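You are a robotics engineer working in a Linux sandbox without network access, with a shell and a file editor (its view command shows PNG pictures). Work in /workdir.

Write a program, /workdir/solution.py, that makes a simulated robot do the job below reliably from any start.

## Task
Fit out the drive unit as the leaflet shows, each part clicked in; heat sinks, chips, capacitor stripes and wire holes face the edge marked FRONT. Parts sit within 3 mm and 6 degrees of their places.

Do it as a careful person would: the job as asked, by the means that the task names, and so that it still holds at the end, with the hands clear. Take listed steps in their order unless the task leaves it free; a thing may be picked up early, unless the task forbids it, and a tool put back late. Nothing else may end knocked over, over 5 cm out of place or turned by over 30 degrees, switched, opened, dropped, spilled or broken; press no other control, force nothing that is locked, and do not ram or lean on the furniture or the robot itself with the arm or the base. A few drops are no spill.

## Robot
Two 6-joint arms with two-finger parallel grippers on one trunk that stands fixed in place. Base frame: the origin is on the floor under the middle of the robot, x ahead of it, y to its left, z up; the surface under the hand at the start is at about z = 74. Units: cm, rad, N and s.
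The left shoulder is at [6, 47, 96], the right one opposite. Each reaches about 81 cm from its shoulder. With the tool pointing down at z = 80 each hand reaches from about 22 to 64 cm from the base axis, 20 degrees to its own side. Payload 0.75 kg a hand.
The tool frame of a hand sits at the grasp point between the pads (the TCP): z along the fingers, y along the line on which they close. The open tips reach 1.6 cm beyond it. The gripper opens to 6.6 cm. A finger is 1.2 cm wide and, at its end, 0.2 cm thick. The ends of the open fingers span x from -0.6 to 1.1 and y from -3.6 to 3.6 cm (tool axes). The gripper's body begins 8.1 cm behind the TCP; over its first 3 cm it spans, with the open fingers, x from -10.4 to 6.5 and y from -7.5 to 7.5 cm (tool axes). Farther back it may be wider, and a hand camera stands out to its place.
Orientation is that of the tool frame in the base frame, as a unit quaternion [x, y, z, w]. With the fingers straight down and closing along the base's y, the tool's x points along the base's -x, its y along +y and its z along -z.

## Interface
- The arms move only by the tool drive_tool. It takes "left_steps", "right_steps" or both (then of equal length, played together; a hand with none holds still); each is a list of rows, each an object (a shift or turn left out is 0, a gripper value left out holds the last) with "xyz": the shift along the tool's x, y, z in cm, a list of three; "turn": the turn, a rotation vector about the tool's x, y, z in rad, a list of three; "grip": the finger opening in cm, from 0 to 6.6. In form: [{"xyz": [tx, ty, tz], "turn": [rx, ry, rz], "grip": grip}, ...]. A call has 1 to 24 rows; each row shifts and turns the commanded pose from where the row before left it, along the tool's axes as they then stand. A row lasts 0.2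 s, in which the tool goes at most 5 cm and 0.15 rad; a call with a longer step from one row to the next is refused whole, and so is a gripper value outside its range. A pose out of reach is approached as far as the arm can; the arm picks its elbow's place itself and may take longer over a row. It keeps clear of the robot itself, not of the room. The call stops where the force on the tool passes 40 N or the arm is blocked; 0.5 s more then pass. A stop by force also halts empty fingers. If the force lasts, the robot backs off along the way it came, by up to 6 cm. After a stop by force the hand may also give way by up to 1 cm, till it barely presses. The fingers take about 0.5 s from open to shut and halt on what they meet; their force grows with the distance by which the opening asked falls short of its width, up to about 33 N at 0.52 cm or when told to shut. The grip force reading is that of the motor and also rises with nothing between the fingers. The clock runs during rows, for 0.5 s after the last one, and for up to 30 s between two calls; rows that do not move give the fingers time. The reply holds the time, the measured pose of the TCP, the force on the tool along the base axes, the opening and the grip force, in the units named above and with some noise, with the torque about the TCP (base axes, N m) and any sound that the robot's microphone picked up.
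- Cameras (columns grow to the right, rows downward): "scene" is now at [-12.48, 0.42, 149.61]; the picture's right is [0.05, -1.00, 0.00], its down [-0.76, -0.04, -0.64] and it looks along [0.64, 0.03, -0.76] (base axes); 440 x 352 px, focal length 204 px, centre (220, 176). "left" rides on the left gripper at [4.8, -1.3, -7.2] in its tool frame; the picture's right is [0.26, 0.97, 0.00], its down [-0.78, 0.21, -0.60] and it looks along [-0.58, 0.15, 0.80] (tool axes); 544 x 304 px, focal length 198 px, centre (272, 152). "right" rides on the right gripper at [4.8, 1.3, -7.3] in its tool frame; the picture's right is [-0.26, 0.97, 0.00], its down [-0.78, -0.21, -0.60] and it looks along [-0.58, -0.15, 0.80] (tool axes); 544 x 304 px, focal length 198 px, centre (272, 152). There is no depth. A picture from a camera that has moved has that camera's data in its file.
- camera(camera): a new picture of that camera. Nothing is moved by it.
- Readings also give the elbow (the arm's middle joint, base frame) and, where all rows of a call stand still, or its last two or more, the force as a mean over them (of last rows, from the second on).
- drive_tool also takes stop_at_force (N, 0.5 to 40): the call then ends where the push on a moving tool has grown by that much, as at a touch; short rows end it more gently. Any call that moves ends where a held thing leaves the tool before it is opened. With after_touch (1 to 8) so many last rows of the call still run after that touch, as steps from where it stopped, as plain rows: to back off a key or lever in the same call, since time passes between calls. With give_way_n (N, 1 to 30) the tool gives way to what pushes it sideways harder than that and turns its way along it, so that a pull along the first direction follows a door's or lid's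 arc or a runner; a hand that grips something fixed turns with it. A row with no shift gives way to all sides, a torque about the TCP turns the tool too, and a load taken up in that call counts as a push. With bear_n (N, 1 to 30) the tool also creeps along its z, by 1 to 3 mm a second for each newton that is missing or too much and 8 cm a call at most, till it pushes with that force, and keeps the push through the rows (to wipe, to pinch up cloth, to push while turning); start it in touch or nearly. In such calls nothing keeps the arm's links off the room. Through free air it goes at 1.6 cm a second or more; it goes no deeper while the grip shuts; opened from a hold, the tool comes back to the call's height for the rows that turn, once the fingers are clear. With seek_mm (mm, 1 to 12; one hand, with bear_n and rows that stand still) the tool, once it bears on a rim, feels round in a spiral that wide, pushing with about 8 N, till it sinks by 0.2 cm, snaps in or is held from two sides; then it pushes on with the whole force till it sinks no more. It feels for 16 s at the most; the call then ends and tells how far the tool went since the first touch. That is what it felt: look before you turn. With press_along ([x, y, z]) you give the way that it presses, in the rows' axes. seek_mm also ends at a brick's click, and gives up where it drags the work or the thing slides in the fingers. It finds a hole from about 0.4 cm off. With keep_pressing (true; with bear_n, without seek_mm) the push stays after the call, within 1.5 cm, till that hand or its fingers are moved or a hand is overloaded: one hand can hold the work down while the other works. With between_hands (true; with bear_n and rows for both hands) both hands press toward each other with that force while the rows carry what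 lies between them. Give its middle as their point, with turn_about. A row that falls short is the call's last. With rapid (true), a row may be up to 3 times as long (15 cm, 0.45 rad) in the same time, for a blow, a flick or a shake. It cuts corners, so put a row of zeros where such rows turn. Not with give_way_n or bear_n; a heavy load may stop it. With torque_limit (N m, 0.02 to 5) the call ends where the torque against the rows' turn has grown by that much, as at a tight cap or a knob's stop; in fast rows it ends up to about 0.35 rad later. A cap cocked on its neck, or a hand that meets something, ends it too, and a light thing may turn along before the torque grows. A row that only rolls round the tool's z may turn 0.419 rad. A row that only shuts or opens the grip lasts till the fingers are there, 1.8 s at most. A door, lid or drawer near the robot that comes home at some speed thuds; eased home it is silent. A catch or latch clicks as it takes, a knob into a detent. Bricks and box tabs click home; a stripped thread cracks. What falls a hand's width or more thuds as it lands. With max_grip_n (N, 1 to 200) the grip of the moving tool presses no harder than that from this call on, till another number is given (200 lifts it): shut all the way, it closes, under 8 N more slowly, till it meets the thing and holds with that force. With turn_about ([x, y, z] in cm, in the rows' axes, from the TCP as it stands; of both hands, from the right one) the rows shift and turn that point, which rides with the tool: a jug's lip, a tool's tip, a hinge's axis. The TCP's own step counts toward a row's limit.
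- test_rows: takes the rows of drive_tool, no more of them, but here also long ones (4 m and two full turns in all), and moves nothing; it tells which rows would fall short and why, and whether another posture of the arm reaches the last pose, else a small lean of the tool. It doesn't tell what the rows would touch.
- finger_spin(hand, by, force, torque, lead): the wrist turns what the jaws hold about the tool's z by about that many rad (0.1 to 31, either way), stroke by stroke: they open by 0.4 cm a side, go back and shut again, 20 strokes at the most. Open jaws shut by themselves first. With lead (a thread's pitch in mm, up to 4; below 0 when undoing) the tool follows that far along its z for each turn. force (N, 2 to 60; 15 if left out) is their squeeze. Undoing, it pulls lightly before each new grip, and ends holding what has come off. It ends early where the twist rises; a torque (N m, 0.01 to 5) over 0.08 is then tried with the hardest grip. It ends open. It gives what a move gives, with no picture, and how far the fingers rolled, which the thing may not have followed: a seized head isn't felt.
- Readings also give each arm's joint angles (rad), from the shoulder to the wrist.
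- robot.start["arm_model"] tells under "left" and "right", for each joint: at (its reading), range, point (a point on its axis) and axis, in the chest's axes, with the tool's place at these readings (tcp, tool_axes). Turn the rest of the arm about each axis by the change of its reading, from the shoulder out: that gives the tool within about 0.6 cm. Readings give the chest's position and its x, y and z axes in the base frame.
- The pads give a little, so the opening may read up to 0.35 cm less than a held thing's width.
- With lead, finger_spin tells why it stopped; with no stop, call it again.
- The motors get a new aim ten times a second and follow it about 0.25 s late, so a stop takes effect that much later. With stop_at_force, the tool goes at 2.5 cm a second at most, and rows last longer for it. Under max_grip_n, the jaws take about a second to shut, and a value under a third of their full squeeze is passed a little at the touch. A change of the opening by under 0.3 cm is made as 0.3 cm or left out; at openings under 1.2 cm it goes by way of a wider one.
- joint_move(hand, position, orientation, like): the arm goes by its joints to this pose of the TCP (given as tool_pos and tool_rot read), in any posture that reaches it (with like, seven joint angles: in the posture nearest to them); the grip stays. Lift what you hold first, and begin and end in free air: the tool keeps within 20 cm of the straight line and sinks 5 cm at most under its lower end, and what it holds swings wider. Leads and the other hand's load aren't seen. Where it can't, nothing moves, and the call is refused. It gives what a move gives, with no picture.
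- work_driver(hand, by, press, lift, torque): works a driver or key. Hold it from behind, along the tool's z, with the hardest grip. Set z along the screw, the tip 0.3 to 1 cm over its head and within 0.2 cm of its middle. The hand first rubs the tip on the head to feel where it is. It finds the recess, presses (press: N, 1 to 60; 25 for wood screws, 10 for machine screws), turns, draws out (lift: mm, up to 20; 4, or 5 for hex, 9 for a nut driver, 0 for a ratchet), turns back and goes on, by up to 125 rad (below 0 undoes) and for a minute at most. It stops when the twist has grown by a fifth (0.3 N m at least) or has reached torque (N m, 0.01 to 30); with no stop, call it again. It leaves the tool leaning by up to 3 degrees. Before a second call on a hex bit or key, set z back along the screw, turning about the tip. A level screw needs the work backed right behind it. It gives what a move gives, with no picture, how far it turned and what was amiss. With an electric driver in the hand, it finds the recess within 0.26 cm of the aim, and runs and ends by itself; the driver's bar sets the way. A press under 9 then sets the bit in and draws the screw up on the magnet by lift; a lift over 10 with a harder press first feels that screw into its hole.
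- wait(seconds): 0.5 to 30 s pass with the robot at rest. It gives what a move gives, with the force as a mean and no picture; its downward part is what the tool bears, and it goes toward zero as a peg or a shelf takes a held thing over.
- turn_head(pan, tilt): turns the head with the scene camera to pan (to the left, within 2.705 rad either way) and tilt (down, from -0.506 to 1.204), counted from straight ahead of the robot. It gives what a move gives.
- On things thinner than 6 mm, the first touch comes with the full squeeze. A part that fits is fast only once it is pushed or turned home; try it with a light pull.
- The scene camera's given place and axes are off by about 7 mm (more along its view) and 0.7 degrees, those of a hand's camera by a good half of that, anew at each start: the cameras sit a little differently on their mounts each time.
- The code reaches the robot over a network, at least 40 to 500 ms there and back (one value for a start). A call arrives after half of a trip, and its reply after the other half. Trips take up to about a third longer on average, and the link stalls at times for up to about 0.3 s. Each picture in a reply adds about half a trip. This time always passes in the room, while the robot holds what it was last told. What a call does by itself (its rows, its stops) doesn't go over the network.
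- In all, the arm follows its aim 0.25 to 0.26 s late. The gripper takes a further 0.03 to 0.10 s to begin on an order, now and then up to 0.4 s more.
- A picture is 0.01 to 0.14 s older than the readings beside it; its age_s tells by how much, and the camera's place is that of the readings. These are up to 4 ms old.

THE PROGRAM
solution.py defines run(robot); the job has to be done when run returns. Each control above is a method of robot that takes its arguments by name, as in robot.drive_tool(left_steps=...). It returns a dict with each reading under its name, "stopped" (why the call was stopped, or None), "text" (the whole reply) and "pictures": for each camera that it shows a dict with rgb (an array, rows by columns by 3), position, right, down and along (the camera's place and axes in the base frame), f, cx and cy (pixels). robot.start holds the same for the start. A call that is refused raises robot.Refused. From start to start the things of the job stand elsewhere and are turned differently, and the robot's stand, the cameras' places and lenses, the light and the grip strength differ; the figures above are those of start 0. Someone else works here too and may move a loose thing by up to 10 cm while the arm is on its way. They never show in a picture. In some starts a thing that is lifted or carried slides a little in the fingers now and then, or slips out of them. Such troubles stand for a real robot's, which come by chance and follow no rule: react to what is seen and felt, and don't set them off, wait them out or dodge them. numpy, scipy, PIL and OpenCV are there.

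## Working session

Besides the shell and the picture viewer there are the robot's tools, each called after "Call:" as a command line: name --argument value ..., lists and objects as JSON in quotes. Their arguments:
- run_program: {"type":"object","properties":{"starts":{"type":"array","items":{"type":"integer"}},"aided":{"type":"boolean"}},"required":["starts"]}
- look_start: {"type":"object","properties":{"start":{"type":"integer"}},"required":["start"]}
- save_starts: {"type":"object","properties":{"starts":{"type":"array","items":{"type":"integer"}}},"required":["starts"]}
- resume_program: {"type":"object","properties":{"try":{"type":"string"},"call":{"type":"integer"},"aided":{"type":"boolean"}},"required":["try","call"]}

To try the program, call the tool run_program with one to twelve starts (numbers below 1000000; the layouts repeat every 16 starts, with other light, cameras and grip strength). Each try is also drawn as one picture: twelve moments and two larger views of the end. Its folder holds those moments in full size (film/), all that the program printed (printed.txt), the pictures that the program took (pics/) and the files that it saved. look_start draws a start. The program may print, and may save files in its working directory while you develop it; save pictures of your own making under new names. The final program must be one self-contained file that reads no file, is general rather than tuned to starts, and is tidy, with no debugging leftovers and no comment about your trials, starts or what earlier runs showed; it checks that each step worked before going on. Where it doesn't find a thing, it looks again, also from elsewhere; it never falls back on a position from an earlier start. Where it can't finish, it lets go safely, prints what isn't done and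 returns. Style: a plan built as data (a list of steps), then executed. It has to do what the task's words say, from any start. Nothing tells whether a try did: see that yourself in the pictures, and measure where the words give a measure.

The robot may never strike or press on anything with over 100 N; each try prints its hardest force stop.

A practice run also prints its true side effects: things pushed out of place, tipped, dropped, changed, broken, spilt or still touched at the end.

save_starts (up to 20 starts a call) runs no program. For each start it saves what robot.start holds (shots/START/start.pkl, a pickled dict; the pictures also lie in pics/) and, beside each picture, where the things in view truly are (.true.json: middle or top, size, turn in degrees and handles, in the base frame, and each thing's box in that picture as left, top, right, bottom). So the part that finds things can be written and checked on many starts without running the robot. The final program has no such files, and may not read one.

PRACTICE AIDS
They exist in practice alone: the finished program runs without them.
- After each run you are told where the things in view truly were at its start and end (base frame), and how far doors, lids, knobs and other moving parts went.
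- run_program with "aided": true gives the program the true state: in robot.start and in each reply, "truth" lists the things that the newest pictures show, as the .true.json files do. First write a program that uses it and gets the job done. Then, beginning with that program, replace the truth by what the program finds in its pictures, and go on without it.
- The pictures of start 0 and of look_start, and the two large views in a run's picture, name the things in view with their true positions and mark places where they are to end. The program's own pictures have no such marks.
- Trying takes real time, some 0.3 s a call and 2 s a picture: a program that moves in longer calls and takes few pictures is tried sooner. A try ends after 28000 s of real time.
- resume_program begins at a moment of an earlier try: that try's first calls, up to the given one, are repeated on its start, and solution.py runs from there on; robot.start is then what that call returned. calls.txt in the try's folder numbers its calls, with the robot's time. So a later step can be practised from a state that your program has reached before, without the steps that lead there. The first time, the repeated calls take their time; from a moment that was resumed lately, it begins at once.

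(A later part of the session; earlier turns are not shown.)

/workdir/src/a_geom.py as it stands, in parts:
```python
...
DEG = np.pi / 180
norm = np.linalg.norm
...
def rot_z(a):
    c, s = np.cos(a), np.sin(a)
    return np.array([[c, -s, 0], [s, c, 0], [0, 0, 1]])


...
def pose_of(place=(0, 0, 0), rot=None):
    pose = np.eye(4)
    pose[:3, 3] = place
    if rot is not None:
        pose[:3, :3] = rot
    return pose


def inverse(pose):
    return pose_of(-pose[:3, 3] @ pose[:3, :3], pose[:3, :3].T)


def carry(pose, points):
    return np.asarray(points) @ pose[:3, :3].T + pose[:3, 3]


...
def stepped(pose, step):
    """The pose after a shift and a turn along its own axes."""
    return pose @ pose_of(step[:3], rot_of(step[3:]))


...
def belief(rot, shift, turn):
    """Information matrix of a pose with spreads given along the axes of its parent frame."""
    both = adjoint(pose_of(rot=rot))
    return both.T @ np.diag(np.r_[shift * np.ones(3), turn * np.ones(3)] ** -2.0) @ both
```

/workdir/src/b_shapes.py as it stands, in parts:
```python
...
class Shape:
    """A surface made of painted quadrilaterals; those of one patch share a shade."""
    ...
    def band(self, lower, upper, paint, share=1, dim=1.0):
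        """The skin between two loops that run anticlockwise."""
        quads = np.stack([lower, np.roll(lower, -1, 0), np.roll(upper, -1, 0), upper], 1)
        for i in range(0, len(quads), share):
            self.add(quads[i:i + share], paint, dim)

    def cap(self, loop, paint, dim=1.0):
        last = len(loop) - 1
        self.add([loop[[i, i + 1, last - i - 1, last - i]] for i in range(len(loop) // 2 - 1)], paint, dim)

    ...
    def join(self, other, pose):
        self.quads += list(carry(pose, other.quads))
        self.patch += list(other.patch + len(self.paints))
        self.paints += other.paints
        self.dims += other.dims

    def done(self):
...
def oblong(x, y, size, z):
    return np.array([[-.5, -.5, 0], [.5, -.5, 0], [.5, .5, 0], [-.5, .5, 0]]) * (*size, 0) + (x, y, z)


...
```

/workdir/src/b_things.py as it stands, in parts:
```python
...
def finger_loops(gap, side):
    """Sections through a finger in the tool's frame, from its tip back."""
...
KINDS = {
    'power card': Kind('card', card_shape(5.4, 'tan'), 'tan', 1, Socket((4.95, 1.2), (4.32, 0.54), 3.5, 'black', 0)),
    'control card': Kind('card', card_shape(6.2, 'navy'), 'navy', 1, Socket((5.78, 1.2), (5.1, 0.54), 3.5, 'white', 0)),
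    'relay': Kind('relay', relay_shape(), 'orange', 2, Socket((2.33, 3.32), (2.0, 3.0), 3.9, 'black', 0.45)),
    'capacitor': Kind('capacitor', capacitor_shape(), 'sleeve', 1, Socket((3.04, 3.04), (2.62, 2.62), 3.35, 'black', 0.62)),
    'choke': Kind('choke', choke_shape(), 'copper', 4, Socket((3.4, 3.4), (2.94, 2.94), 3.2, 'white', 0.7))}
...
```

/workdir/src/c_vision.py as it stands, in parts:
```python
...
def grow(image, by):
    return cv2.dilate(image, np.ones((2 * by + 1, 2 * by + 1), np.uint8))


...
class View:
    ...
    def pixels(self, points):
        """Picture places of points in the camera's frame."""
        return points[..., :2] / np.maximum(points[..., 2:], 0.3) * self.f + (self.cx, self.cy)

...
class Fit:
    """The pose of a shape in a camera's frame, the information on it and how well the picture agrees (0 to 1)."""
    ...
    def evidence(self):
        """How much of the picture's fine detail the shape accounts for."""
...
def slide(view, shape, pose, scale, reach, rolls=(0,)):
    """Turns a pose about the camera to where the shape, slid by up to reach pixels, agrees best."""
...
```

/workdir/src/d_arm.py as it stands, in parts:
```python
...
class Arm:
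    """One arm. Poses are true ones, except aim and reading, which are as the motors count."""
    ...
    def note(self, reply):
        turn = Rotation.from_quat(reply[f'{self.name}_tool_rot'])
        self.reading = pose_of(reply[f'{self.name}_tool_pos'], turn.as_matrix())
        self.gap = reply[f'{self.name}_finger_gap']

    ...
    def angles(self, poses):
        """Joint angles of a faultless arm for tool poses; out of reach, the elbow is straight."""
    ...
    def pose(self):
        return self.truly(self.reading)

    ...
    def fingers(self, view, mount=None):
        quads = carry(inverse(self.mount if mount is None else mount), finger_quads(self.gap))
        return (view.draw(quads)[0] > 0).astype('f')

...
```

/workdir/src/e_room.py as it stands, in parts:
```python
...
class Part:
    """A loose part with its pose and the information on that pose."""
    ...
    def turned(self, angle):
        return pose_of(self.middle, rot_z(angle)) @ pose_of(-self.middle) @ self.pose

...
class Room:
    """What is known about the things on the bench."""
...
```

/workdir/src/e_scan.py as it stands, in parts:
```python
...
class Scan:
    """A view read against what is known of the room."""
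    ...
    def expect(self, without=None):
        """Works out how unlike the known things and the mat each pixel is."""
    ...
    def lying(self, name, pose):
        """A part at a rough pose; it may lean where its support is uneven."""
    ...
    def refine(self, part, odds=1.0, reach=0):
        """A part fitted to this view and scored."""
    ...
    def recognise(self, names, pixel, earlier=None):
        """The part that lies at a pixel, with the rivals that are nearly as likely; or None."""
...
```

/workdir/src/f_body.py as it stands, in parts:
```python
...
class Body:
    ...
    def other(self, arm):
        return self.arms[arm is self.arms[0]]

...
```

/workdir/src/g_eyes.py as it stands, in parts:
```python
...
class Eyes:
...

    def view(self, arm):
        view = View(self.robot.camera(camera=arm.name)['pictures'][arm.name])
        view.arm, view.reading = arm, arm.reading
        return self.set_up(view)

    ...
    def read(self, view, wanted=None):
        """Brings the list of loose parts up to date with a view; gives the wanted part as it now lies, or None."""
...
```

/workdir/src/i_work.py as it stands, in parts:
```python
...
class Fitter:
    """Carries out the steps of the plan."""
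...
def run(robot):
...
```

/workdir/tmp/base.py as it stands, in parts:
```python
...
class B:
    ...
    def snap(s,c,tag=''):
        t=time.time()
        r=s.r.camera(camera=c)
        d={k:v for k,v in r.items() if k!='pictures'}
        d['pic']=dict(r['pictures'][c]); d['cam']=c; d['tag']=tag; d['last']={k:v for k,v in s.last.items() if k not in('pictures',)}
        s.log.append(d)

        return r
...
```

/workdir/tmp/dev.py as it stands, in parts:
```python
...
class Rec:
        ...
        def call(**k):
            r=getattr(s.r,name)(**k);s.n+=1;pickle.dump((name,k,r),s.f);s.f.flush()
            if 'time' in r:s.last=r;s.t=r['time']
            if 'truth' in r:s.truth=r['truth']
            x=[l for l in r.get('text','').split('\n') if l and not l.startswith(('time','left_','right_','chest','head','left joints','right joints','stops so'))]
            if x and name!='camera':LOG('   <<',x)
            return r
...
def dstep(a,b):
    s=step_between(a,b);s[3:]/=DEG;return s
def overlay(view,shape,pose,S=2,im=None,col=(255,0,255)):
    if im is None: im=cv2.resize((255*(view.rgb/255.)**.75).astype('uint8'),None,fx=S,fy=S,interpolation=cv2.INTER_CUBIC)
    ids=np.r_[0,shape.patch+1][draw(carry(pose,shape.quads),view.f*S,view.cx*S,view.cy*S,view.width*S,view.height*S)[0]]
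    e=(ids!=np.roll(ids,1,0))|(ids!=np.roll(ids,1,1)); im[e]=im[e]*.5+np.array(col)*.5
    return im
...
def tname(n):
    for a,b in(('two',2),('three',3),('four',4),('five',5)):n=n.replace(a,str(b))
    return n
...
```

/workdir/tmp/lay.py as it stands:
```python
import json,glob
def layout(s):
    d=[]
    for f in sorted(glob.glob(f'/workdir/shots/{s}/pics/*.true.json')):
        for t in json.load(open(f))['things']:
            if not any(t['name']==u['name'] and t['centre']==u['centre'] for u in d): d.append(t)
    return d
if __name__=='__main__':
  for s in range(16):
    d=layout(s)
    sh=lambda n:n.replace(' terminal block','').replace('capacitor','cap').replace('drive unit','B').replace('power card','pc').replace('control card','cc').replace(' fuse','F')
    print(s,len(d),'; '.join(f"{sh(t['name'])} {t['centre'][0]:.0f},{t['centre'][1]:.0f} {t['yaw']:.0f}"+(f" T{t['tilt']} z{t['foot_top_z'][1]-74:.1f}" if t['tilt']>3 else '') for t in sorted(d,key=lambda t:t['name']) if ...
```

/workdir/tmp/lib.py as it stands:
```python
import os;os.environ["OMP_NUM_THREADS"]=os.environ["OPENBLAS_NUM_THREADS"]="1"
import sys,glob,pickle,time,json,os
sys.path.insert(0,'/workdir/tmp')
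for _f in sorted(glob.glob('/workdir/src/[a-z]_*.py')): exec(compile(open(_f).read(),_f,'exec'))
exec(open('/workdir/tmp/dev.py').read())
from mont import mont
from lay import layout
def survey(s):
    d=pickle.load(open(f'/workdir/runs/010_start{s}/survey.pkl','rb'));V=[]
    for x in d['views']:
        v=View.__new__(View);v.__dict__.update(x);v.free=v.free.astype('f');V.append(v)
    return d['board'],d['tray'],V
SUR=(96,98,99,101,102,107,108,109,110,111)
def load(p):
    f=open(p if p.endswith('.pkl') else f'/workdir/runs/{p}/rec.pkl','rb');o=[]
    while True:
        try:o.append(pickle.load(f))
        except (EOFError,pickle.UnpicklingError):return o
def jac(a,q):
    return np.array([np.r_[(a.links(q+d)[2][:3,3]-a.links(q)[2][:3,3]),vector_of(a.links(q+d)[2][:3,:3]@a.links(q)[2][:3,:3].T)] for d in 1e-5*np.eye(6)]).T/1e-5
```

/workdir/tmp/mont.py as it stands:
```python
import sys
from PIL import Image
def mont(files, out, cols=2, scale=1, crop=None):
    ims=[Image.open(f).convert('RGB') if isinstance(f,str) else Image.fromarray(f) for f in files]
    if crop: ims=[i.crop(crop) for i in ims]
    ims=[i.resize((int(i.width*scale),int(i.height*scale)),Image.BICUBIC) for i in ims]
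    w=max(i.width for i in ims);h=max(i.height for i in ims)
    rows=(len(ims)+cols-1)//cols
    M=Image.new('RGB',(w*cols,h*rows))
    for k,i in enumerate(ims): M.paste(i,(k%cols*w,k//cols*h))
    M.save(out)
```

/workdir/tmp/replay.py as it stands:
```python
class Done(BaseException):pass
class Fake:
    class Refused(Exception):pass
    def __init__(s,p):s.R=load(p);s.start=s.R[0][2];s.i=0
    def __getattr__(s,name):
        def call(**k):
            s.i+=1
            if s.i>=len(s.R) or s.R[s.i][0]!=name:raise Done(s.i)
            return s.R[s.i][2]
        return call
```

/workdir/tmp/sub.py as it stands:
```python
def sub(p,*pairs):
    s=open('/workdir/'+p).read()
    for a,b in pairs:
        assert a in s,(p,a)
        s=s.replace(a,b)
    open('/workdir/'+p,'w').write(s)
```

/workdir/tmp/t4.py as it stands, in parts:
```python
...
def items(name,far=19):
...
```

View /workdir/tmp/m.png

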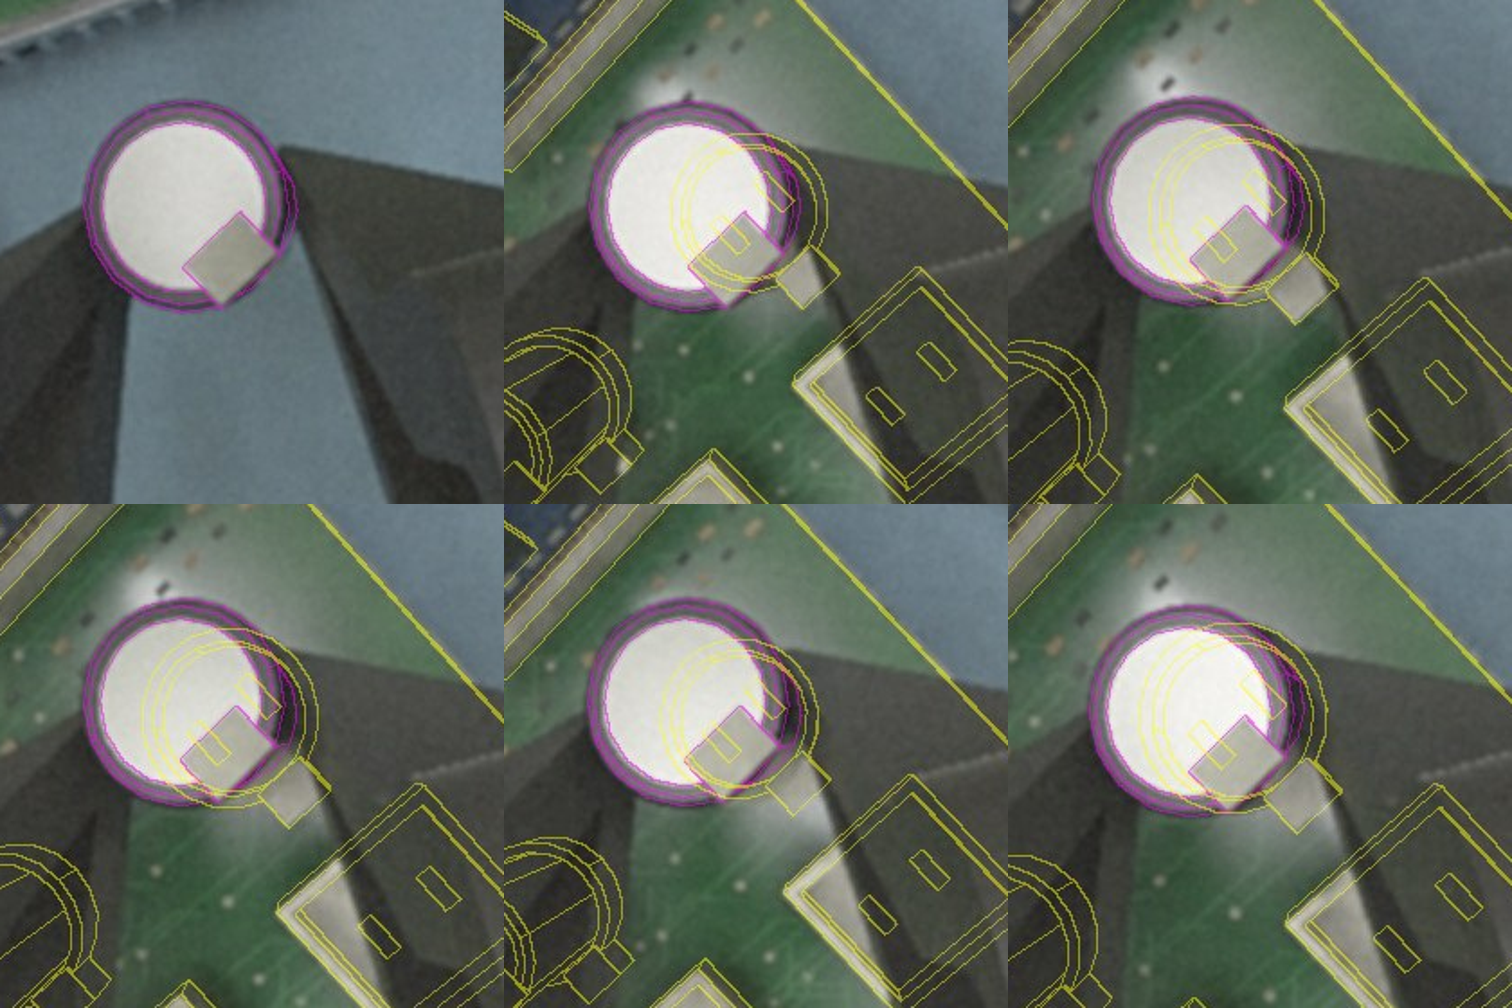

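```bash
cd /workdir
cat >> tmp/dev.py <<'E'
def freeze(o):
    if isinstance(o,Part):return ('Part',{k:freeze(v) for k,v in o.__dict__.items() if k not in('kind','shape','rivals')},[None if r is o else (r.name,r.pose,r.info,r.score) for r in o.rivals])
    if isinstance(o,(Box,Step)):return (type(o).__name__,tuple(o))
    if isinstance(o,(list,tuple)):return ('list' if isinstance(o,list) else 'tuple',[freeze(x) for x in o])
    return ('raw',o)
SNAPF=None
def SNAP(eyes):
    global SNAPF
    if SNAPF is None:SNAPF=open('snap.pkl','wb')
    b=eyes.body
    pickle.dump((REC.n,[{k:freeze(v) for k,v in o.__dict__.items() if k not in('body','robot','room','arms')} for o in (eyes,b,b.room,*b.arms)]),SNAPF);SNAPF.flush()
E
cat >> tmp/lib.py <<'E'
def thaw(t):
    if t[0]=='Part':
        d={k:thaw(v) for k,v in t[1].items()};p=Part(d['name'],d['pose'],d['info']);p.__dict__.update(d)
        for r in t[2]:
            q=p
            if r:q=Part(*r[:3]);q.score=r[3]
            p.rivals.append(q)
        return p
    if t[0] in('Box','Step'):return globals()[t[0]](*t[1])
    if t[0] in('list','tuple'):return (list if t[0]=='list' else tuple)(thaw(x) for x in t[1])
    return t[1]
exec(open('/workdir/tmp/replay.py').read())
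_C={}
def runof(run):
    if run not in _C:_C.clear();_C[run]=(Fake(run),dict(load(f'/workdir/runs/{run}/snap.pkl')))
    return _C[run]
class _N:n=0;t=0;truth=[]
def restore(run,call):
    """state just before camera call number `call`"""
    global REC
    fake,S=runof(run);fake.i=call-1;F=Fitter(fake);REC=_N();REC.n=call;REC.truth=fake.R[call][2].get('truth',[])
    for o,d in zip((F.eyes,F.body,F.room,*F.body.arms),S[call-1]):o.__dict__.update({k:thaw(v) for k,v in d.items()})
    F.arm=F.body.arms[fake.R[call][1]['camera']=='right']
    return F
def quiet(show=False):
    global LOG,SAVE,SNAP
    SAVE=SNAP=lambda *a:None
    LOG=(lambda *a:print(*[round(float(x),2) if isinstance(x,(float,np.floating)) else x for x in a])) if show else SAVE
E
PYTHONPATH=tmp python3 - <<'E'
from sub import sub
sub('src/g_eyes.py',("    def view(self, arm):\n","    def view(self, arm):\n        SNAP(self)  #D\n"))
E
cat > tmp/resnap.py <<'E'
exec(open('/workdir/tmp/lib.py').read())
import resource
run_=sys.argv[1];os.chdir('/workdir/runs/'+run_)
LOG=SAVE=lambda *a:None
try:run(Fake(run_))
except Done as e:print('diverged',e)
print(resource.getrusage(0).ru_maxrss/1e3,'MB')
E
(python3 tmp/resnap.py 014_start7 & python3 tmp/resnap.py 014_start1; wait) | grep -E "MB|diverged"
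```

```text
262.18 MB
395.444 MB
```

```bash
cd /workdir && cat > tmp/h1.py <<'E'
exec(open('/workdir/tmp/lib.py').read())
quiet()
def fingers_shape(gap):
    shape = Shape()
    for side in (1, -1):
        loops = finger_loops(gap, side)
        for upper, lower in zip(loops, loops[1:]):
            shape.band(lower, upper, 'black')
        shape.cap(loops[0], 'black')
    return shape
ims=[]
for run_,calls in (('014_start1',(235,237,247,249)),('014_start7',(720,722,894,896,902,904,944,946))):
  for c in calls:
    F=restore(run_,c);taker=F.arm;giver=F.body.other(taker)
    view=F.eyes.view(taker);view.free=1-grow(taker.fingers(view),2)
    S=fingers_shape(giver.gap);S.join(giver.part.shape,giver.hold);S.done()
    exp=inverse(view.pose)@giver.pose
    st=slide(view,S,exp,2,30)[1]
    fit=Fit(view,S,st,(2,2,2,1,1),belief(np.eye(3),0.6,0.02),exp)
    print(c,giver.part.name,round(fit.match,2),round(fit.evidence()),dstep(exp,fit.pose),np.sqrt(np.diag(np.linalg.inv(fit.info)))*[1,1,1,57,57,57])
    ims.append(overlay(view,S,fit.pose)[:440,130:960])
mont(ims,'/workdir/tmp/m.png',cols=3,scale=.7)
E
python3 tmp/h1.py
```

```text
235 control card 0.77 1692 [-0.01 -0.2  -0.29  0.53 -0.88 -0.89] [0.06 0.01 0.02 0.11 0.42 0.16]
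237 control card 0.75 1776 [ 0.07 -0.23 -0.29  0.75 -1.04 -0.48] [0.04 0.01 0.01 0.11 0.32 0.15]
247 control card 0.81 4174 [-0.29  0.1   0.26 -0.37  0.62 -0.19] [0.02 0.   0.02 0.06 0.17 0.13]
249 control card 0.79 3822 [-0.22  0.18  0.25 -0.36  0.29 -0.26] [0.01 0.   0.02 0.05 0.12 0.09]
720 relay 0.61 4667 [ 0.25 -0.62 -0.1   2.23 -2.43  1.41] [0.02 0.01 0.01 0.09 0.19 0.12]
722 relay 0.56 3758 [ 0.34 -0.63 -0.14  1.91 -2.26  1.45] [0.01 0.   0.01 0.08 0.15 0.09]
894 blue fuse 0.47 2876 [-0.02 -0.44 -0.08 -0.55  0.1  -0.96] [0.03 0.01 0.01 0.12 0.19 0.13]
896 blue fuse 0.39 2480 [-0.03 -0.39 -0.1  -1.8  -1.96 -0.6 ] [0.01 0.01 0.01 0.09 0.11 0.09]
902 blue fuse 0.47 2697 [ 0.08 -0.4  -0.04 -0.23  0.63 -1.  ] [0.03 0.01 0.01 0.14 0.19 0.13]
904 blue fuse 0.37 2174 [-0.02 -0.35 -0.03 -1.32 -0.8  -0.5 ] [0.01 0.01 0.01 0.09 0.15 0.08]
944 red fuse 0.43 3213 [ 0.44 -0.32 -0.28  2.33 -2.92  0.99] [0.02 0.01 0.01 0.09 0.23 0.11]
946 red fuse 0.45 2926 [ 0.35 -0.32 -0.31  2.49 -2.17  1.  ] [0.01 0.   0.01 0.06 0.12 0.08]
```

View /workdir/tmp/m.png

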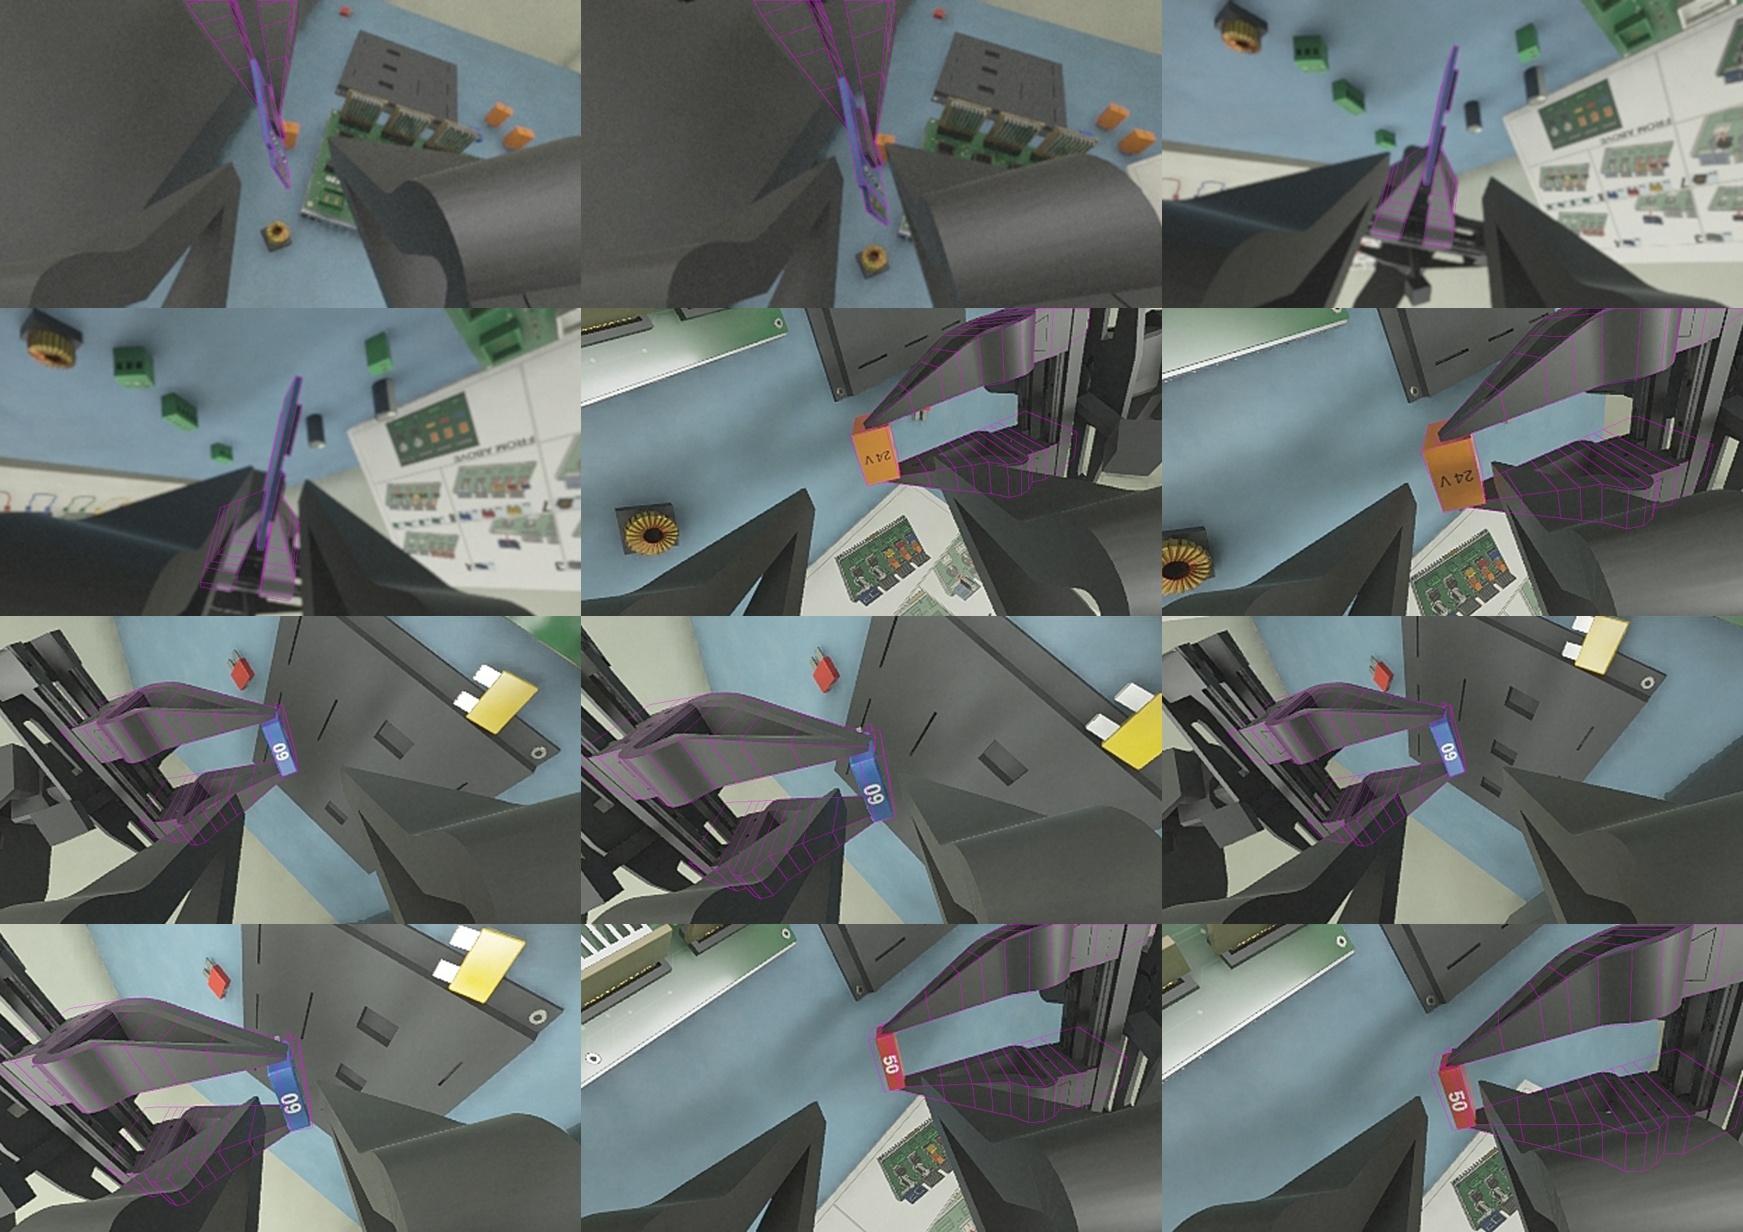

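```bash
cd /workdir && cat > tmp/h2.py <<'E'
exec(open('/workdir/tmp/lib.py').read())
quiet()
def fingers_shape(gap,P):
    shape = Shape()
    z=np.array([1.6,-1,-2.4,-3.2,-4.0]);b=1.6-z
    for side in (1, -1):
        near,far,inner,outer=P[0]+P[1]*b,P[2]+P[3]*b,P[4]+P[5]*b,P[6]+P[7]*b
        loops=[oblong((a + b) / 2, side * (gap + c + d) / 2, (a - b, d - c), h) for a, b, c, d, h in zip(near, far, inner, outer, z)]
        for upper, lower in zip(loops, loops[1:]):
            shape.band(lower, upper, 'black')
        shape.cap(loops[0], 'black')
    return shape
D=[]
for run_,calls in (('014_start1',(235,237,247,249)),('014_start7',(720,722,894,896,902,904,944,946))):
  for c in calls:
    F=restore(run_,c);taker=F.arm;giver=F.body.other(taker)
    view=F.eyes.view(taker);view.free=1-grow(taker.fingers(view),2)
    D.append((c,view,giver,inverse(view.pose)@giver.pose))
P=np.array([.735,.215,-.215,-.333,-.014,.089,.134,.403])
def go(P,poses=None,show=False):
    out=[];ims=[]
    for k,(c,view,giver,exp) in enumerate(D):
        S=fingers_shape(giver.gap,P);S.join(giver.part.shape,giver.hold);S.done()
        fit=Fit(view,S,slide(view,S,exp,2,30)[1] if poses is None else poses[k].pose,(2,2,2,1,1) if poses is None else (1,1),belief(np.eye(3),0.6,0.02),exp);out.append(fit)
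        if show:print(c,giver.part.name,round(fit.match,2),round(fit.evidence()),dstep(exp,fit.pose));ims.append(overlay(view,S,fit.pose)[40:380,250:830])
    if show:mont(ims[3:],'/workdir/tmp/m.png',cols=3,scale=.9)
    return out
fits=go(P);best=sum(f.evidence() for f in go(P,fits));print(best)
for rnd,s in enumerate((1,1,.5)):
    for i in range(8):
        for sg in (1,-1):
            Q=P.copy();Q[i]+=sg*s*(.05,.02)[i%2];f=go(Q,fits);e=sum(x.evidence() for x in f)
            if e>best:P,best=Q,e;break
    fits=go(P,fits);best=sum(f.evidence() for f in go(P,fits));print(best,P.round(3).tolist())
go(P,None,True)
E
python3 tmp/h2.py
```

```text
35704.27734375
39316.90478515625 [0.785, 0.235, -0.165, -0.333, -0.014, 0.089, 0.184, 0.423]
39789.06555175781 [0.785, 0.215, -0.165, -0.333, -0.014, 0.089, 0.184, 0.423]
40497.670654296875 [0.81, 0.205, -0.14, -0.343, 0.011, 0.089, 0.184, 0.433]
235 control card 0.84 2043 [-0.01 -0.21 -0.32  0.64 -0.66 -1.06]
237 control card 0.81 2249 [ 0.02 -0.24 -0.31  0.73 -0.47 -0.95]
247 control card 0.81 3968 [-0.34  0.1   0.15 -0.46  0.37 -0.04]
249 control card 0.89 3720 [-0.23  0.17  0.21 -0.55  0.22 -0.14]
720 relay 0.79 3637 [-0.03 -0.73 -0.14  0.25  2.2   1.65]
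722 relay 0.72 3614 [ 0.13 -0.74 -0.14 -0.16  1.56  1.51]
894 blue fuse 0.66 3016 [-0.36 -0.28 -0.18 -0.58  0.81 -1.25]
896 blue fuse 0.61 3159 [-0.16 -0.32 -0.24  1.15  3.49 -0.28]
902 blue fuse 0.69 2899 [-0.21 -0.27 -0.11  0.55  2.63 -1.13]
904 blue fuse 0.58 3624 [-0.13 -0.31 -0.19  0.95  3.08  0.  ]
944 red fuse 0.66 4063 [ 0.34 -0.33 -0.54  1.66 -0.32  0.79]
946 red fuse 0.68 4014 [ 0.27 -0.33 -0.53  1.57 -0.04  0.7 ]
```

View /workdir/tmp/m.png

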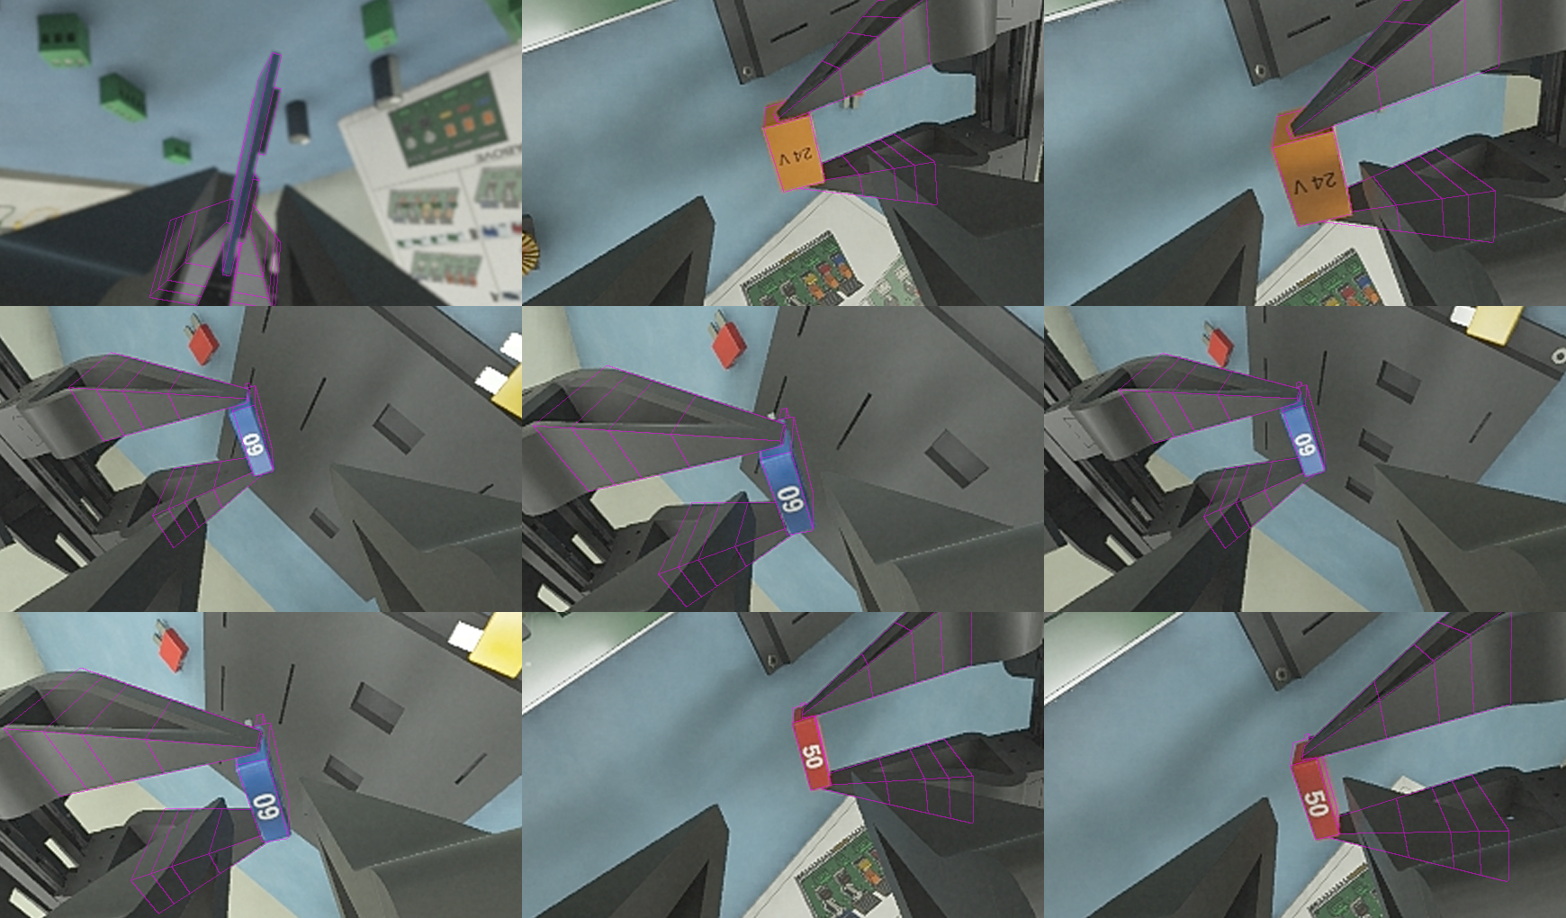

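```bash
cd /workdir && python3 - <<'E'
import re
for s in (1,7):
    out=None
    for l in open(f'runs/014_start{s}/log.txt'):
        if ' over ' in l: out=[l.split()[0]]
        elif ' press ' in l and len(out)<8:
            v=[float(x) for x in re.findall(r'-?\d+\.\d*',l)]
            out.append('%3d,%3d,%3d/%-2d'%(100*v[0],100*v[1],100*v[2],round(v[6])))
        elif 'SEEN' in l: print(' |'.join(out),l.split()[3][:4],'F' if 'False' in l else '')
E
grep -h -A1 "out of reach" runs/01[14]*/log.txt | cut -c1-330 | head -6
```

```text
66 | -2, -6,135/2  | -1,  7, 84/0  | -2,  4, 61/3  |  1,  1, 43/5  |  1,  1, 40/8  | -3,  1, 27/9  |  0,  1, 18/13 powe 
182 | -8,  5,100/0  |  7,-27, 96/2  |  5, -2, 70/3  |  5,  1, 60/4  |  5,  1, 53/4  |  5,  2, 35/6  |  4,  3, 26/11 powe 
208 |  2,  2, 98/0  | 12, 11, 83/3  | 12,  9, 63/4  | 13,  9, 61/7  | 14, 10, 51/10 | 13, 11, 39/10 | 13, 11,  4/10 powe 
260 | -7,  4, 98/2  |  1, -2, 75/1  |  2, -7, 67/6  |  6, -8, 45/11 |  4, -7, 45/7  |  3, -7, 43/7  |  3, -8, 41/11 cont 
290 | -7,-11,142/1  |  0,-13,106/2  | -2, 14, 88/5  | -1, 13, 80/6  | -2, 12, 76/7  |  0, 11, 66/10 |  0, 13, 56/13 rela 
320 | 11,-12,176/-3 | 10,-21,178/-1 | -1, -8,158/0  |  0, -8,148/1  |  0, -8,152/1  |-18, 22,100/1  |-16, 17, 77/2  rela F
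339 |  4,  8,130/1  |  3, -2,122/3  |  4, -2,117/3  |  3, -2,102/6  |  3, -2, 98/7  |  5, -2, 70/9  |  3, -5, 56/12 rela 
369 |-12,  0,174/1  |  9, -3,162/1  | -6,  8,123/2  | -2, -2,117/3  |  0, -3,102/6  |  0, -2, 76/5  | -1, -2, 67/6  rela 
401 | -1,  8,106/3  | -5,  5, 79/2  |  5,  0, 51/2  |  6,  0, 32/2  |  6,  0, 19/3  |  9, -2,  4/4  |  8, -3,  4/8  capa 
449 |  6, -6, 89/2  | -1,-12, 76/5  |  4,  3, 73/6  |  5,  4, 74/6  |  7,  6, 70/11 |  8, 13, 65/15 |  8, 14, 66/13 capa F
469 | -1, -1,102/3  |  3,  0, 94/2  | -9, -8, 66/7  |  0,  5, 65/5  |  3,  8, 65/9  |  3,  8, 66/10 |  2,  7, 65/12 capa F
492 |  7,  7,150/2  |-19,-18, 97/2  |-15,-10, 63/4  | 17, 20, 59/3  |  8, 26, 53/3  |  4, 25, 54/6  |  4, 28, 52/5  capa F
522 |-185,-49,  1/-6 |-46, 72, 28/0  |-47, 68, 45/2  |-67, 51, -3/3  |-53, 62, 12/8  |-45, 72, 28/8  |-67, 51,-15/10 capa F
275 | -4,  4,122/1  | -9,  4, 90/2  | -7, -2, 66/4  | -6,  0, 57/6  | -7,  2, 41/7  | -7,  1, 37/9  | -6, -2, 28/13 powe 
545 | 10,-25,148/-3 |  2,-23,151/-3 |  3,-28,153/0  | -5,-17,138/0  |-12, -6,114/1  | -9, -9,112/3  | -9,  3, 86/4  powe F
566 |  5,-12,143/-3 | 10, -8,147/-2 | -3, 10,141/-2 | -3, 11,138/2  |-20, 48,101/0  |-18, 47, 78/3  |-14, 37, 74/11 powe F
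583 | -2, 10,101/1  |  0, -1, 79/2  | -1, -7, 71/5  | -2, -3, 63/7  |  0, -5, 50/8  | -1, -5, 37/12 | -1, -6,  0/11 powe 
606 | -5,  8,106/0  |  1,  7, 80/2  |  1,  3, 72/6  |  1,  2, 42/8  |  0,  3, 40/9  |  2,  1, 38/10 |  0,  1, 31/10 powe 
632 |-14,  1,105/2  | 10,  4, 63/2  | -2,-14, 52/0  |  2,-12, 30/0  |  1,-17, 24/5  | -1,-16, 19/4  | -2,-17, 15/8  cont 
666 |  2,  5,135/3  | -5,  1,107/2  | -5,  0,104/7  | -3, -1, 86/9  | -4, -1, 59/9  | -6, -1, 53/10 | -5, -1, 47/14 rela 
694 |  0, -1,166/2  | -6,  1,124/2  | -4,  4,107/3  | -2,  3, 89/6  | -2,  0, 82/9  | -3,  1, 54/9  | -2,  4, 46/12 rela 
738 |  2, 10,202/-3 | -5, -5,204/-2 |-10,-19,202/-1 | -8,-21,195/0  |-24,-36,164/0  |-27,-47,132/2  |-23,-41,132/13 rela F
755 | 14,  3,163/1  |  2,  8,131/2  | -2,  5,112/2  |  0, -6,100/5  |  0, -2, 90/7  |  1, -7, 57/8  |  0, -4, 46/12 rela 
781 |-20,-27, 93/0  | -5, -6, 62/2  |  0,  1, 42/2  |  5, -2, 21/4  |  5, -1, 11/8  |  5, -2, 10/12 |  6, -1,  9/17 capa 
807 |-19,-15, 89/1  |  8, 10, 65/3  |  9, 10, 64/9  | -1, -7, 18/2  |  4, -1,  3/6  |  5,  0,  2/10 |  6,  0,  0/19 capa 
839 |  6, -1, 98/3  |-24, -9, 59/6  |-15,  2, 55/9  |  4, -7, 11/5  |  5, -6, 10/9  |  8, -4,  7/18 |  6, -5, -3/19 chok 
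866 |  1,-11, 89/2  | -2,-10, 55/2  | -1, -1, 24/2  |  2,  0, 16/9  |  4,  0, 14/15 |  1, -2,  5/22 chok 
915 |-10,-15,118/0  |  0, 33,112/2  |  0, -5, 92/2  | -4, -4, 81/3  |  1, 10, 79/5  |  0,  9, 62/7  |  2, 10, 37/9  blue 
190 391    << ["left hand out of reach, approached as far as the arm can: row 1 (row 1: the arm would meet the robot's body; short by 0.8 cm and 0.14 rad)"]
191 391   hold 1.12 firm 0.28 -328 [ 0.01 -0.01 -0.01  0.04  0.01  0.06] loose 0.44 83 [ 0.2   0.67  0.09  2.19 -3.09  1.08]
--
191 391 SETBACK out of reach for the right arm
192 393  move 2 7.5 689
--
```

```bash
cd /workdir && cat > tmp/pj.py <<'E'
exec(open('/workdir/tmp/lib.py').read())
def show(run,rs):
    R=load(run);arms={n:Arm(n,R[0][2]) for n in('left','right')}
    L={int(l.split()[0]):l for l in open(f'/workdir/runs/{run}/log.txt') if ' press ' in l}
    for i,(n,k,r) in enumerate(R):
        if n!='drive_tool':continue
        nm=[x for x in k if 'steps' in x][0][:-6];A=arms[nm];c0,q0=A.angles(A.aim),A.angles(A.reading)
        for row in k[nm+'_steps']:A.aim=stepped(A.aim,np.r_[row['xyz'],row['turn']])
        for x in arms.values():
            x.note(r)
            if r['stopped']:x.aim=x.reading
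        if any(a<=i<=b for a,b in rs):
            f=lambda d:' '.join('%4d'%round(x) for x in 1000*d[:5])
            print(i,'dc',f(A.angles(A.aim)-c0),'| dq',f(A.angles(A.reading)-q0),'| lag',f(A.angles(A.aim)-A.angles(A.reading)),L.get(i,'').split('press')[-1][:21])
if __name__=='__main__':show(sys.argv[1],eval(sys.argv[2]))
E
python3 tmp/pj.py 014_start7 "[(781,785),(807,811),(839,843),(915,919)]"; python3 tmp/pj.py 014_start1 "[(182,186),(369,373),(492,497)]"
```

```text
781 dc    5    0    0    1   12 | dq    1   -1    7   -2   -2 | lag    3   14   -6   -1   15 
782 dc    1    6   -6    0   -6 | dq    2   10   -2    0    8 | lag    3   10  -10   -1    1  [-0.2  -0.27  0.93] 
783 dc   -3    6   -1    0  -21 | dq    0    6    0   -1  -17 | lag   -1   11  -11    0   -3  [-0.05 -0.06  0.62] 
784 dc   -1    6    0    0   -8 | dq   -1    7   -5    2    0 | lag   -1   10   -7   -1  -11  [-0.    0.01  0.42] 
785 dc    0    6    1    0   -2 | dq   -1    4    1    0   -5 | lag    0   13   -6   -1   -8  [ 0.05 -0.02  0.21] 
807 dc   -6   21    0   -2  -13 | dq   -3   20    1   -2  -11 | lag    0   14   -2   -5    4 
808 dc    6    7   -6    0   -8 | dq    4   10    0   -2   -2 | lag    2   11   -8   -3   -2  [-0.19 -0.15  0.89] 
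809 dc   -6    7   -1    0  -18 | dq   -1    7   -2   -2  -17 | lag   -3   11   -7   -2   -3  [0.08 0.1  0.65] loa
810 dc    0    7    1    0    1 | dq    0    0    0    0    0 | lag   -2   18   -6   -2   -2  [0.09 0.1  0.64] loa
811 dc    0    7    5    0    3 | dq    0   10    2   -2   -4 | lag   -3   16   -3    0    5  [-0.01 -0.07  0.18] 
839 dc    0    0    0    0    6 | dq    0    0    0   -5    6 | lag   -3   13  -11    5    6 
840 dc    6    7    7    0   -5 | dq    1    3    1    1   -5 | lag    3   17   -4    4    6  [ 0.06 -0.01  0.98] 
841 dc    1    7    3    0    0 | dq    6    8    2   -1   -1 | lag   -1   16   -3    5    6  [-0.24 -0.09  0.59] 
842 dc   -8    7   -2    0  -17 | dq   -2    2   -2    3   -3 | lag   -7   21   -3    2   -7  [-0.15  0.02  0.55] 
843 dc    0    7    5    0    2 | dq   -4    8    4   -1  -15 | lag   -3   20   -3    3   10  [ 0.04 -0.07  0.11] 
915 dc   -1   15    8    8  -21 | dq    0   11   17    8  -30 | lag    0   12   -3   14    2 
916 dc   -2    5   -6    0   -4 | dq    0   10    0   -1   -1 | lag   -3    8   -9   15    0  [-0.1  -0.15  1.18] 
917 dc    0    5   -2    0  -16 | dq   -1    3   -2    6  -20 | lag   -3   10  -10    8    4  [0.   0.33 1.13] loa
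918 dc   -2    5    4   -1   16 | dq   -3    0    6    1    7 | lag   -2   15  -12    7   13  [ 0.   -0.05  0.92] 
919 dc    3    5   -1    0   -7 | dq    1    5   -7    0    6 | lag    0   15   -6    7    1  [-0.04 -0.04  0.81] 
182 dc    2   12    9   -8  -28 | dq    0   13    5   -1  -23 | lag    1   10    3   -9   -6 
183 dc    3    5   -6    0   -4 | dq    0   13   -7    1    4 | lag    4    2    4  -10  -14  [-0.08  0.05  1.  ] 
184 dc    1    5   -1    0  -10 | dq    2    2   -2   -7  -12 | lag    3    6    5   -3  -11  [ 0.07 -0.27  0.96] 
185 dc    2    5    4    0   12 | dq    2    2    6    0    0 | lag    3   10    3   -3    1  [ 0.05 -0.02  0.7 ] 
186 dc   -5    5   -1    0   -4 | dq    0    0    3    0   -3 | lag   -2   15   -1   -3    0  [0.05 0.01 0.6 ] loa
369 dc   -1   15    0   -1  -18 | dq   -1   12    1    1  -10 | lag   -4    2    7   -2   -6 
370 dc   -1    5   -6    0   -5 | dq   -3    2    5    2   -7 | lag   -1    5   -4   -4   -4  [-0.12  0.    1.74] 
371 dc    6    5    0    0   -6 | dq    0    3   -1    5   -8 | lag    4    8   -3   -9   -3  [ 0.09 -0.03  1.62] 
372 dc   -5    5    3    1    4 | dq    1    5    3   -4    0 | lag   -2    8   -3   -4    2  [-0.06  0.08  1.23] 
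373 dc    0    5   -2   -1  -11 | dq    1    3   -2   -4   -3 | lag   -3   10   -3    0   -7  [-0.02 -0.02  1.17] 
492 dc   -1    0    0   -4   12 | dq   -1    1   -7   -3   16 | lag   -1    1    8   -4   -8 
493 dc    5    5    7    0    1 | dq    0   -1    5    3   -6 | lag    4    8   10   -7   -2  [0.07 0.07 1.5 ] loa
494 dc   -3    5    4   -1    9 | dq    0    5    2   -3   10 | lag    1    8   12   -5   -3  [-0.19 -0.18  0.97] 
495 dc    4    5   -3    1  -24 | dq    1   10   -8   -3   -2 | lag    4    3   17   -1  -25  [-0.15 -0.1   0.63] 
496 dc    0    5    0    0  -13 | dq    1    3    2    2  -25 | lag    3    5   15   -3  -13  [0.17 0.2  0.59] loa
497 dc   -5    5    4   -1   16 | dq    2    2   -2   -1    2 | lag   -4    8   21   -3    1  [0.08 0.26 0.53] loa
```

```bash
cd /workdir && cat > tmp/f1.py <<'E'
exec(open('/workdir/tmp/lib.py').read())
quiet()
from collections import defaultdict
res=defaultdict(list)
for s in SUR:
    board,tray,V=survey(s);room=Room();room.board,room.tray=board,tray
    for v in V[1:]:
        scan=None
        for t in v.truth:
            n=tname(t['name'])
            if n not in KINDS or KINDS[n].turns>1 or t['tilt']>10:continue
            c=np.array(t['centre']);p=carry(inverse(v.pose),c);px=v.pixels(p);d=c-v.pose[:3,3]
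            if norm(p)>24 or p[2]<3 or d[2]>-.65*norm(d) or not(30<px[0]<514 and 30<px[1]<274) or v.free[int(px[1])-15:int(px[1])+15,int(px[0])-15:int(px[0])+15].min()<1:continue
            if scan is None:scan=Scan(v,room);scan.expect()
            part=scan.recognise([n],px)
            if not part or norm(part.middle-c)>2:res[KINDS[n].paint].append((np.nan,0));continue
            fl=scan.refine(scan.lying(n,part.turned(np.pi) if KINDS[n].sort!='card' else part.pose@pose_of(rot=rot_z(np.pi))),.92,4)
            yaw=np.arctan2(part.pose[1,0],part.pose[0,0])/DEG;ok=abs((yaw-t['yaw']+180)%360-180)<30
            r=fl.score/part.score
            res[KINDS[n].paint].append((r if ok else 1/max(r,.01),(d/norm(d))@rot_z(t['yaw']*DEG)[:,1]))
for k,v in res.items():print(k,' '.join('%.1f:%.2f'%(b,a) for a,b in sorted(v,key=lambda x:x[1])))
E
python3 tmp/f1.py
```

```text
tan -0.4:0.19 -0.4:0.00 -0.2:0.00 -0.2:0.00 0.1:0.00 0.1:0.00 0.1:0.00 0.1:0.00 0.1:0.00 0.1:0.00 0.2:0.00 0.2:0.00 0.2:0.00 0.2:0.00 0.2:0.00 0.2:0.00 0.2:0.00 0.2:0.00 0.2:0.00 0.2:0.00 0.2:0.00 0.2:0.00 0.2:0.00 0.2:0.00 0.2:0.00 0.2:0.00 0.2:0.00 0.2:0.00 0.2:0.00 0.2:0.00 0.2:0.00 0.2:0.00 0.2:0.00 0.2:0.00 0.2:0.00 0.2:0.00 0.2:0.00 0.2:0.00 0.2:0.00 0.2:0.00 0.2:0.00 0.2:0.00 0.2:0.00 0.2:0.00 0.2:0.00 0.2:0.00 0.2:0.00 0.2:0.00 0.2:0.00 0.3:0.00 0.3:0.00 0.3:0.00 0.3:0.00 0.3:0.00 0.3:0.00 0.3:0.00 0.3:0.00 0.3:0.00 0.3:0.00 0.3:100.00 0.3:0.00 0.3:0.00 0.3:0.00 0.3:0.00 0.3:0.00 0.3:0.00 0.4:0.00 0.4:0.00 0.4:0.00 0.4:0.00 0.4:0.00 0.4:0.00 0.4:0.00 0.4:0.00 0.4:0.00 0.4:0.00 0.4:0.00 0.4:0.00 0.5:0.00 0.5:0.00 0.5:0.00 0.5:0.00 0.5:0.00 0.5:0.00 0.5:0.00 0.5:0.00 0.5:0.00 0.5:0.00 0.5:0.00 0.5:0.00 0.5:0.00 0.5:0.00 0.5:0.00 0.5:0.00 0.5:0.00 0.6:0.00 0.6:0.00
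navy -0.4:0.93 -0.1:0.87 -0.1:0.86 -0.1:0.87 -0.1:0.84 -0.1:0.93 -0.1:0.89 -0.1:0.91 -0.1:0.88 -0.1:0.86 -0.1:0.89 -0.0:0.93 -0.0:0.86 -0.0:0.88 -0.0:0.99 -0.0:0.89 -0.0:0.86 0.1:0.92 0.1:0.92 0.1:0.00 0.2:0.71 0.2:0.80 0.2:0.66 0.2:0.74 0.2:0.72 0.2:0.74 0.2:0.64 0.3:0.74 0.3:0.75 0.3:0.71 0.4:0.63
sleeve -0.5:0.57 -0.5:0.64 -0.3:0.75 -0.3:0.63 -0.2:0.59 -0.2:0.60 -0.2:0.00 -0.2:0.00 -0.2:0.00 -0.2:0.00 -0.1:0.59 -0.1:0.00 -0.1:0.75 -0.1:0.00 -0.1:0.68 -0.1:0.00 -0.0:0.00 0.0:0.00 0.0:0.67 0.0:0.69 0.0:0.00 0.1:0.73 0.1:0.00 0.1:0.00 0.1:0.67 0.2:0.67 0.2:0.60 0.2:0.62 0.2:0.00 0.2:0.62 0.3:0.00 0.3:0.66 0.3:0.67 0.3:0.00 0.4:0.70 0.4:0.68 0.4:0.63 0.5:0.66 0.6:0.66 0.6:0.67 0.6:0.68 0.6:0.72 0.6:0.00 0.8:0.00
green -0.6:0.84 -0.6:1.23 -0.5:0.63 -0.5:0.80 -0.5:0.77 -0.4:0.74 -0.3:0.82 -0.3:0.77 -0.3:0.00 -0.3:0.88 -0.3:0.82 -0.3:0.00 -0.3:0.73 -0.2:0.00 -0.2:0.00 -0.2:0.69 -0.2:0.79 -0.2:0.00 -0.2:0.83 -0.2:0.00 -0.2:0.00 -0.2:0.00 -0.1:0.79 -0.1:0.00 -0.1:0.00 -0.1:0.86 0.0:0.86 0.0:0.83 0.0:0.35 0.1:0.00 0.1:0.35 0.1:0.00 0.2:0.00 0.2:0.00 0.2:0.72 0.2:0.89 0.2:0.72 0.3:0.74 0.3:0.76 0.3:0.71 0.3:0.00 0.3:0.81 0.4:0.79 0.4:0.84 0.4:0.00 0.4:0.86 0.4:0.66 0.4:0.83 0.5:0.80 0.5:0.00 0.5:0.88
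```

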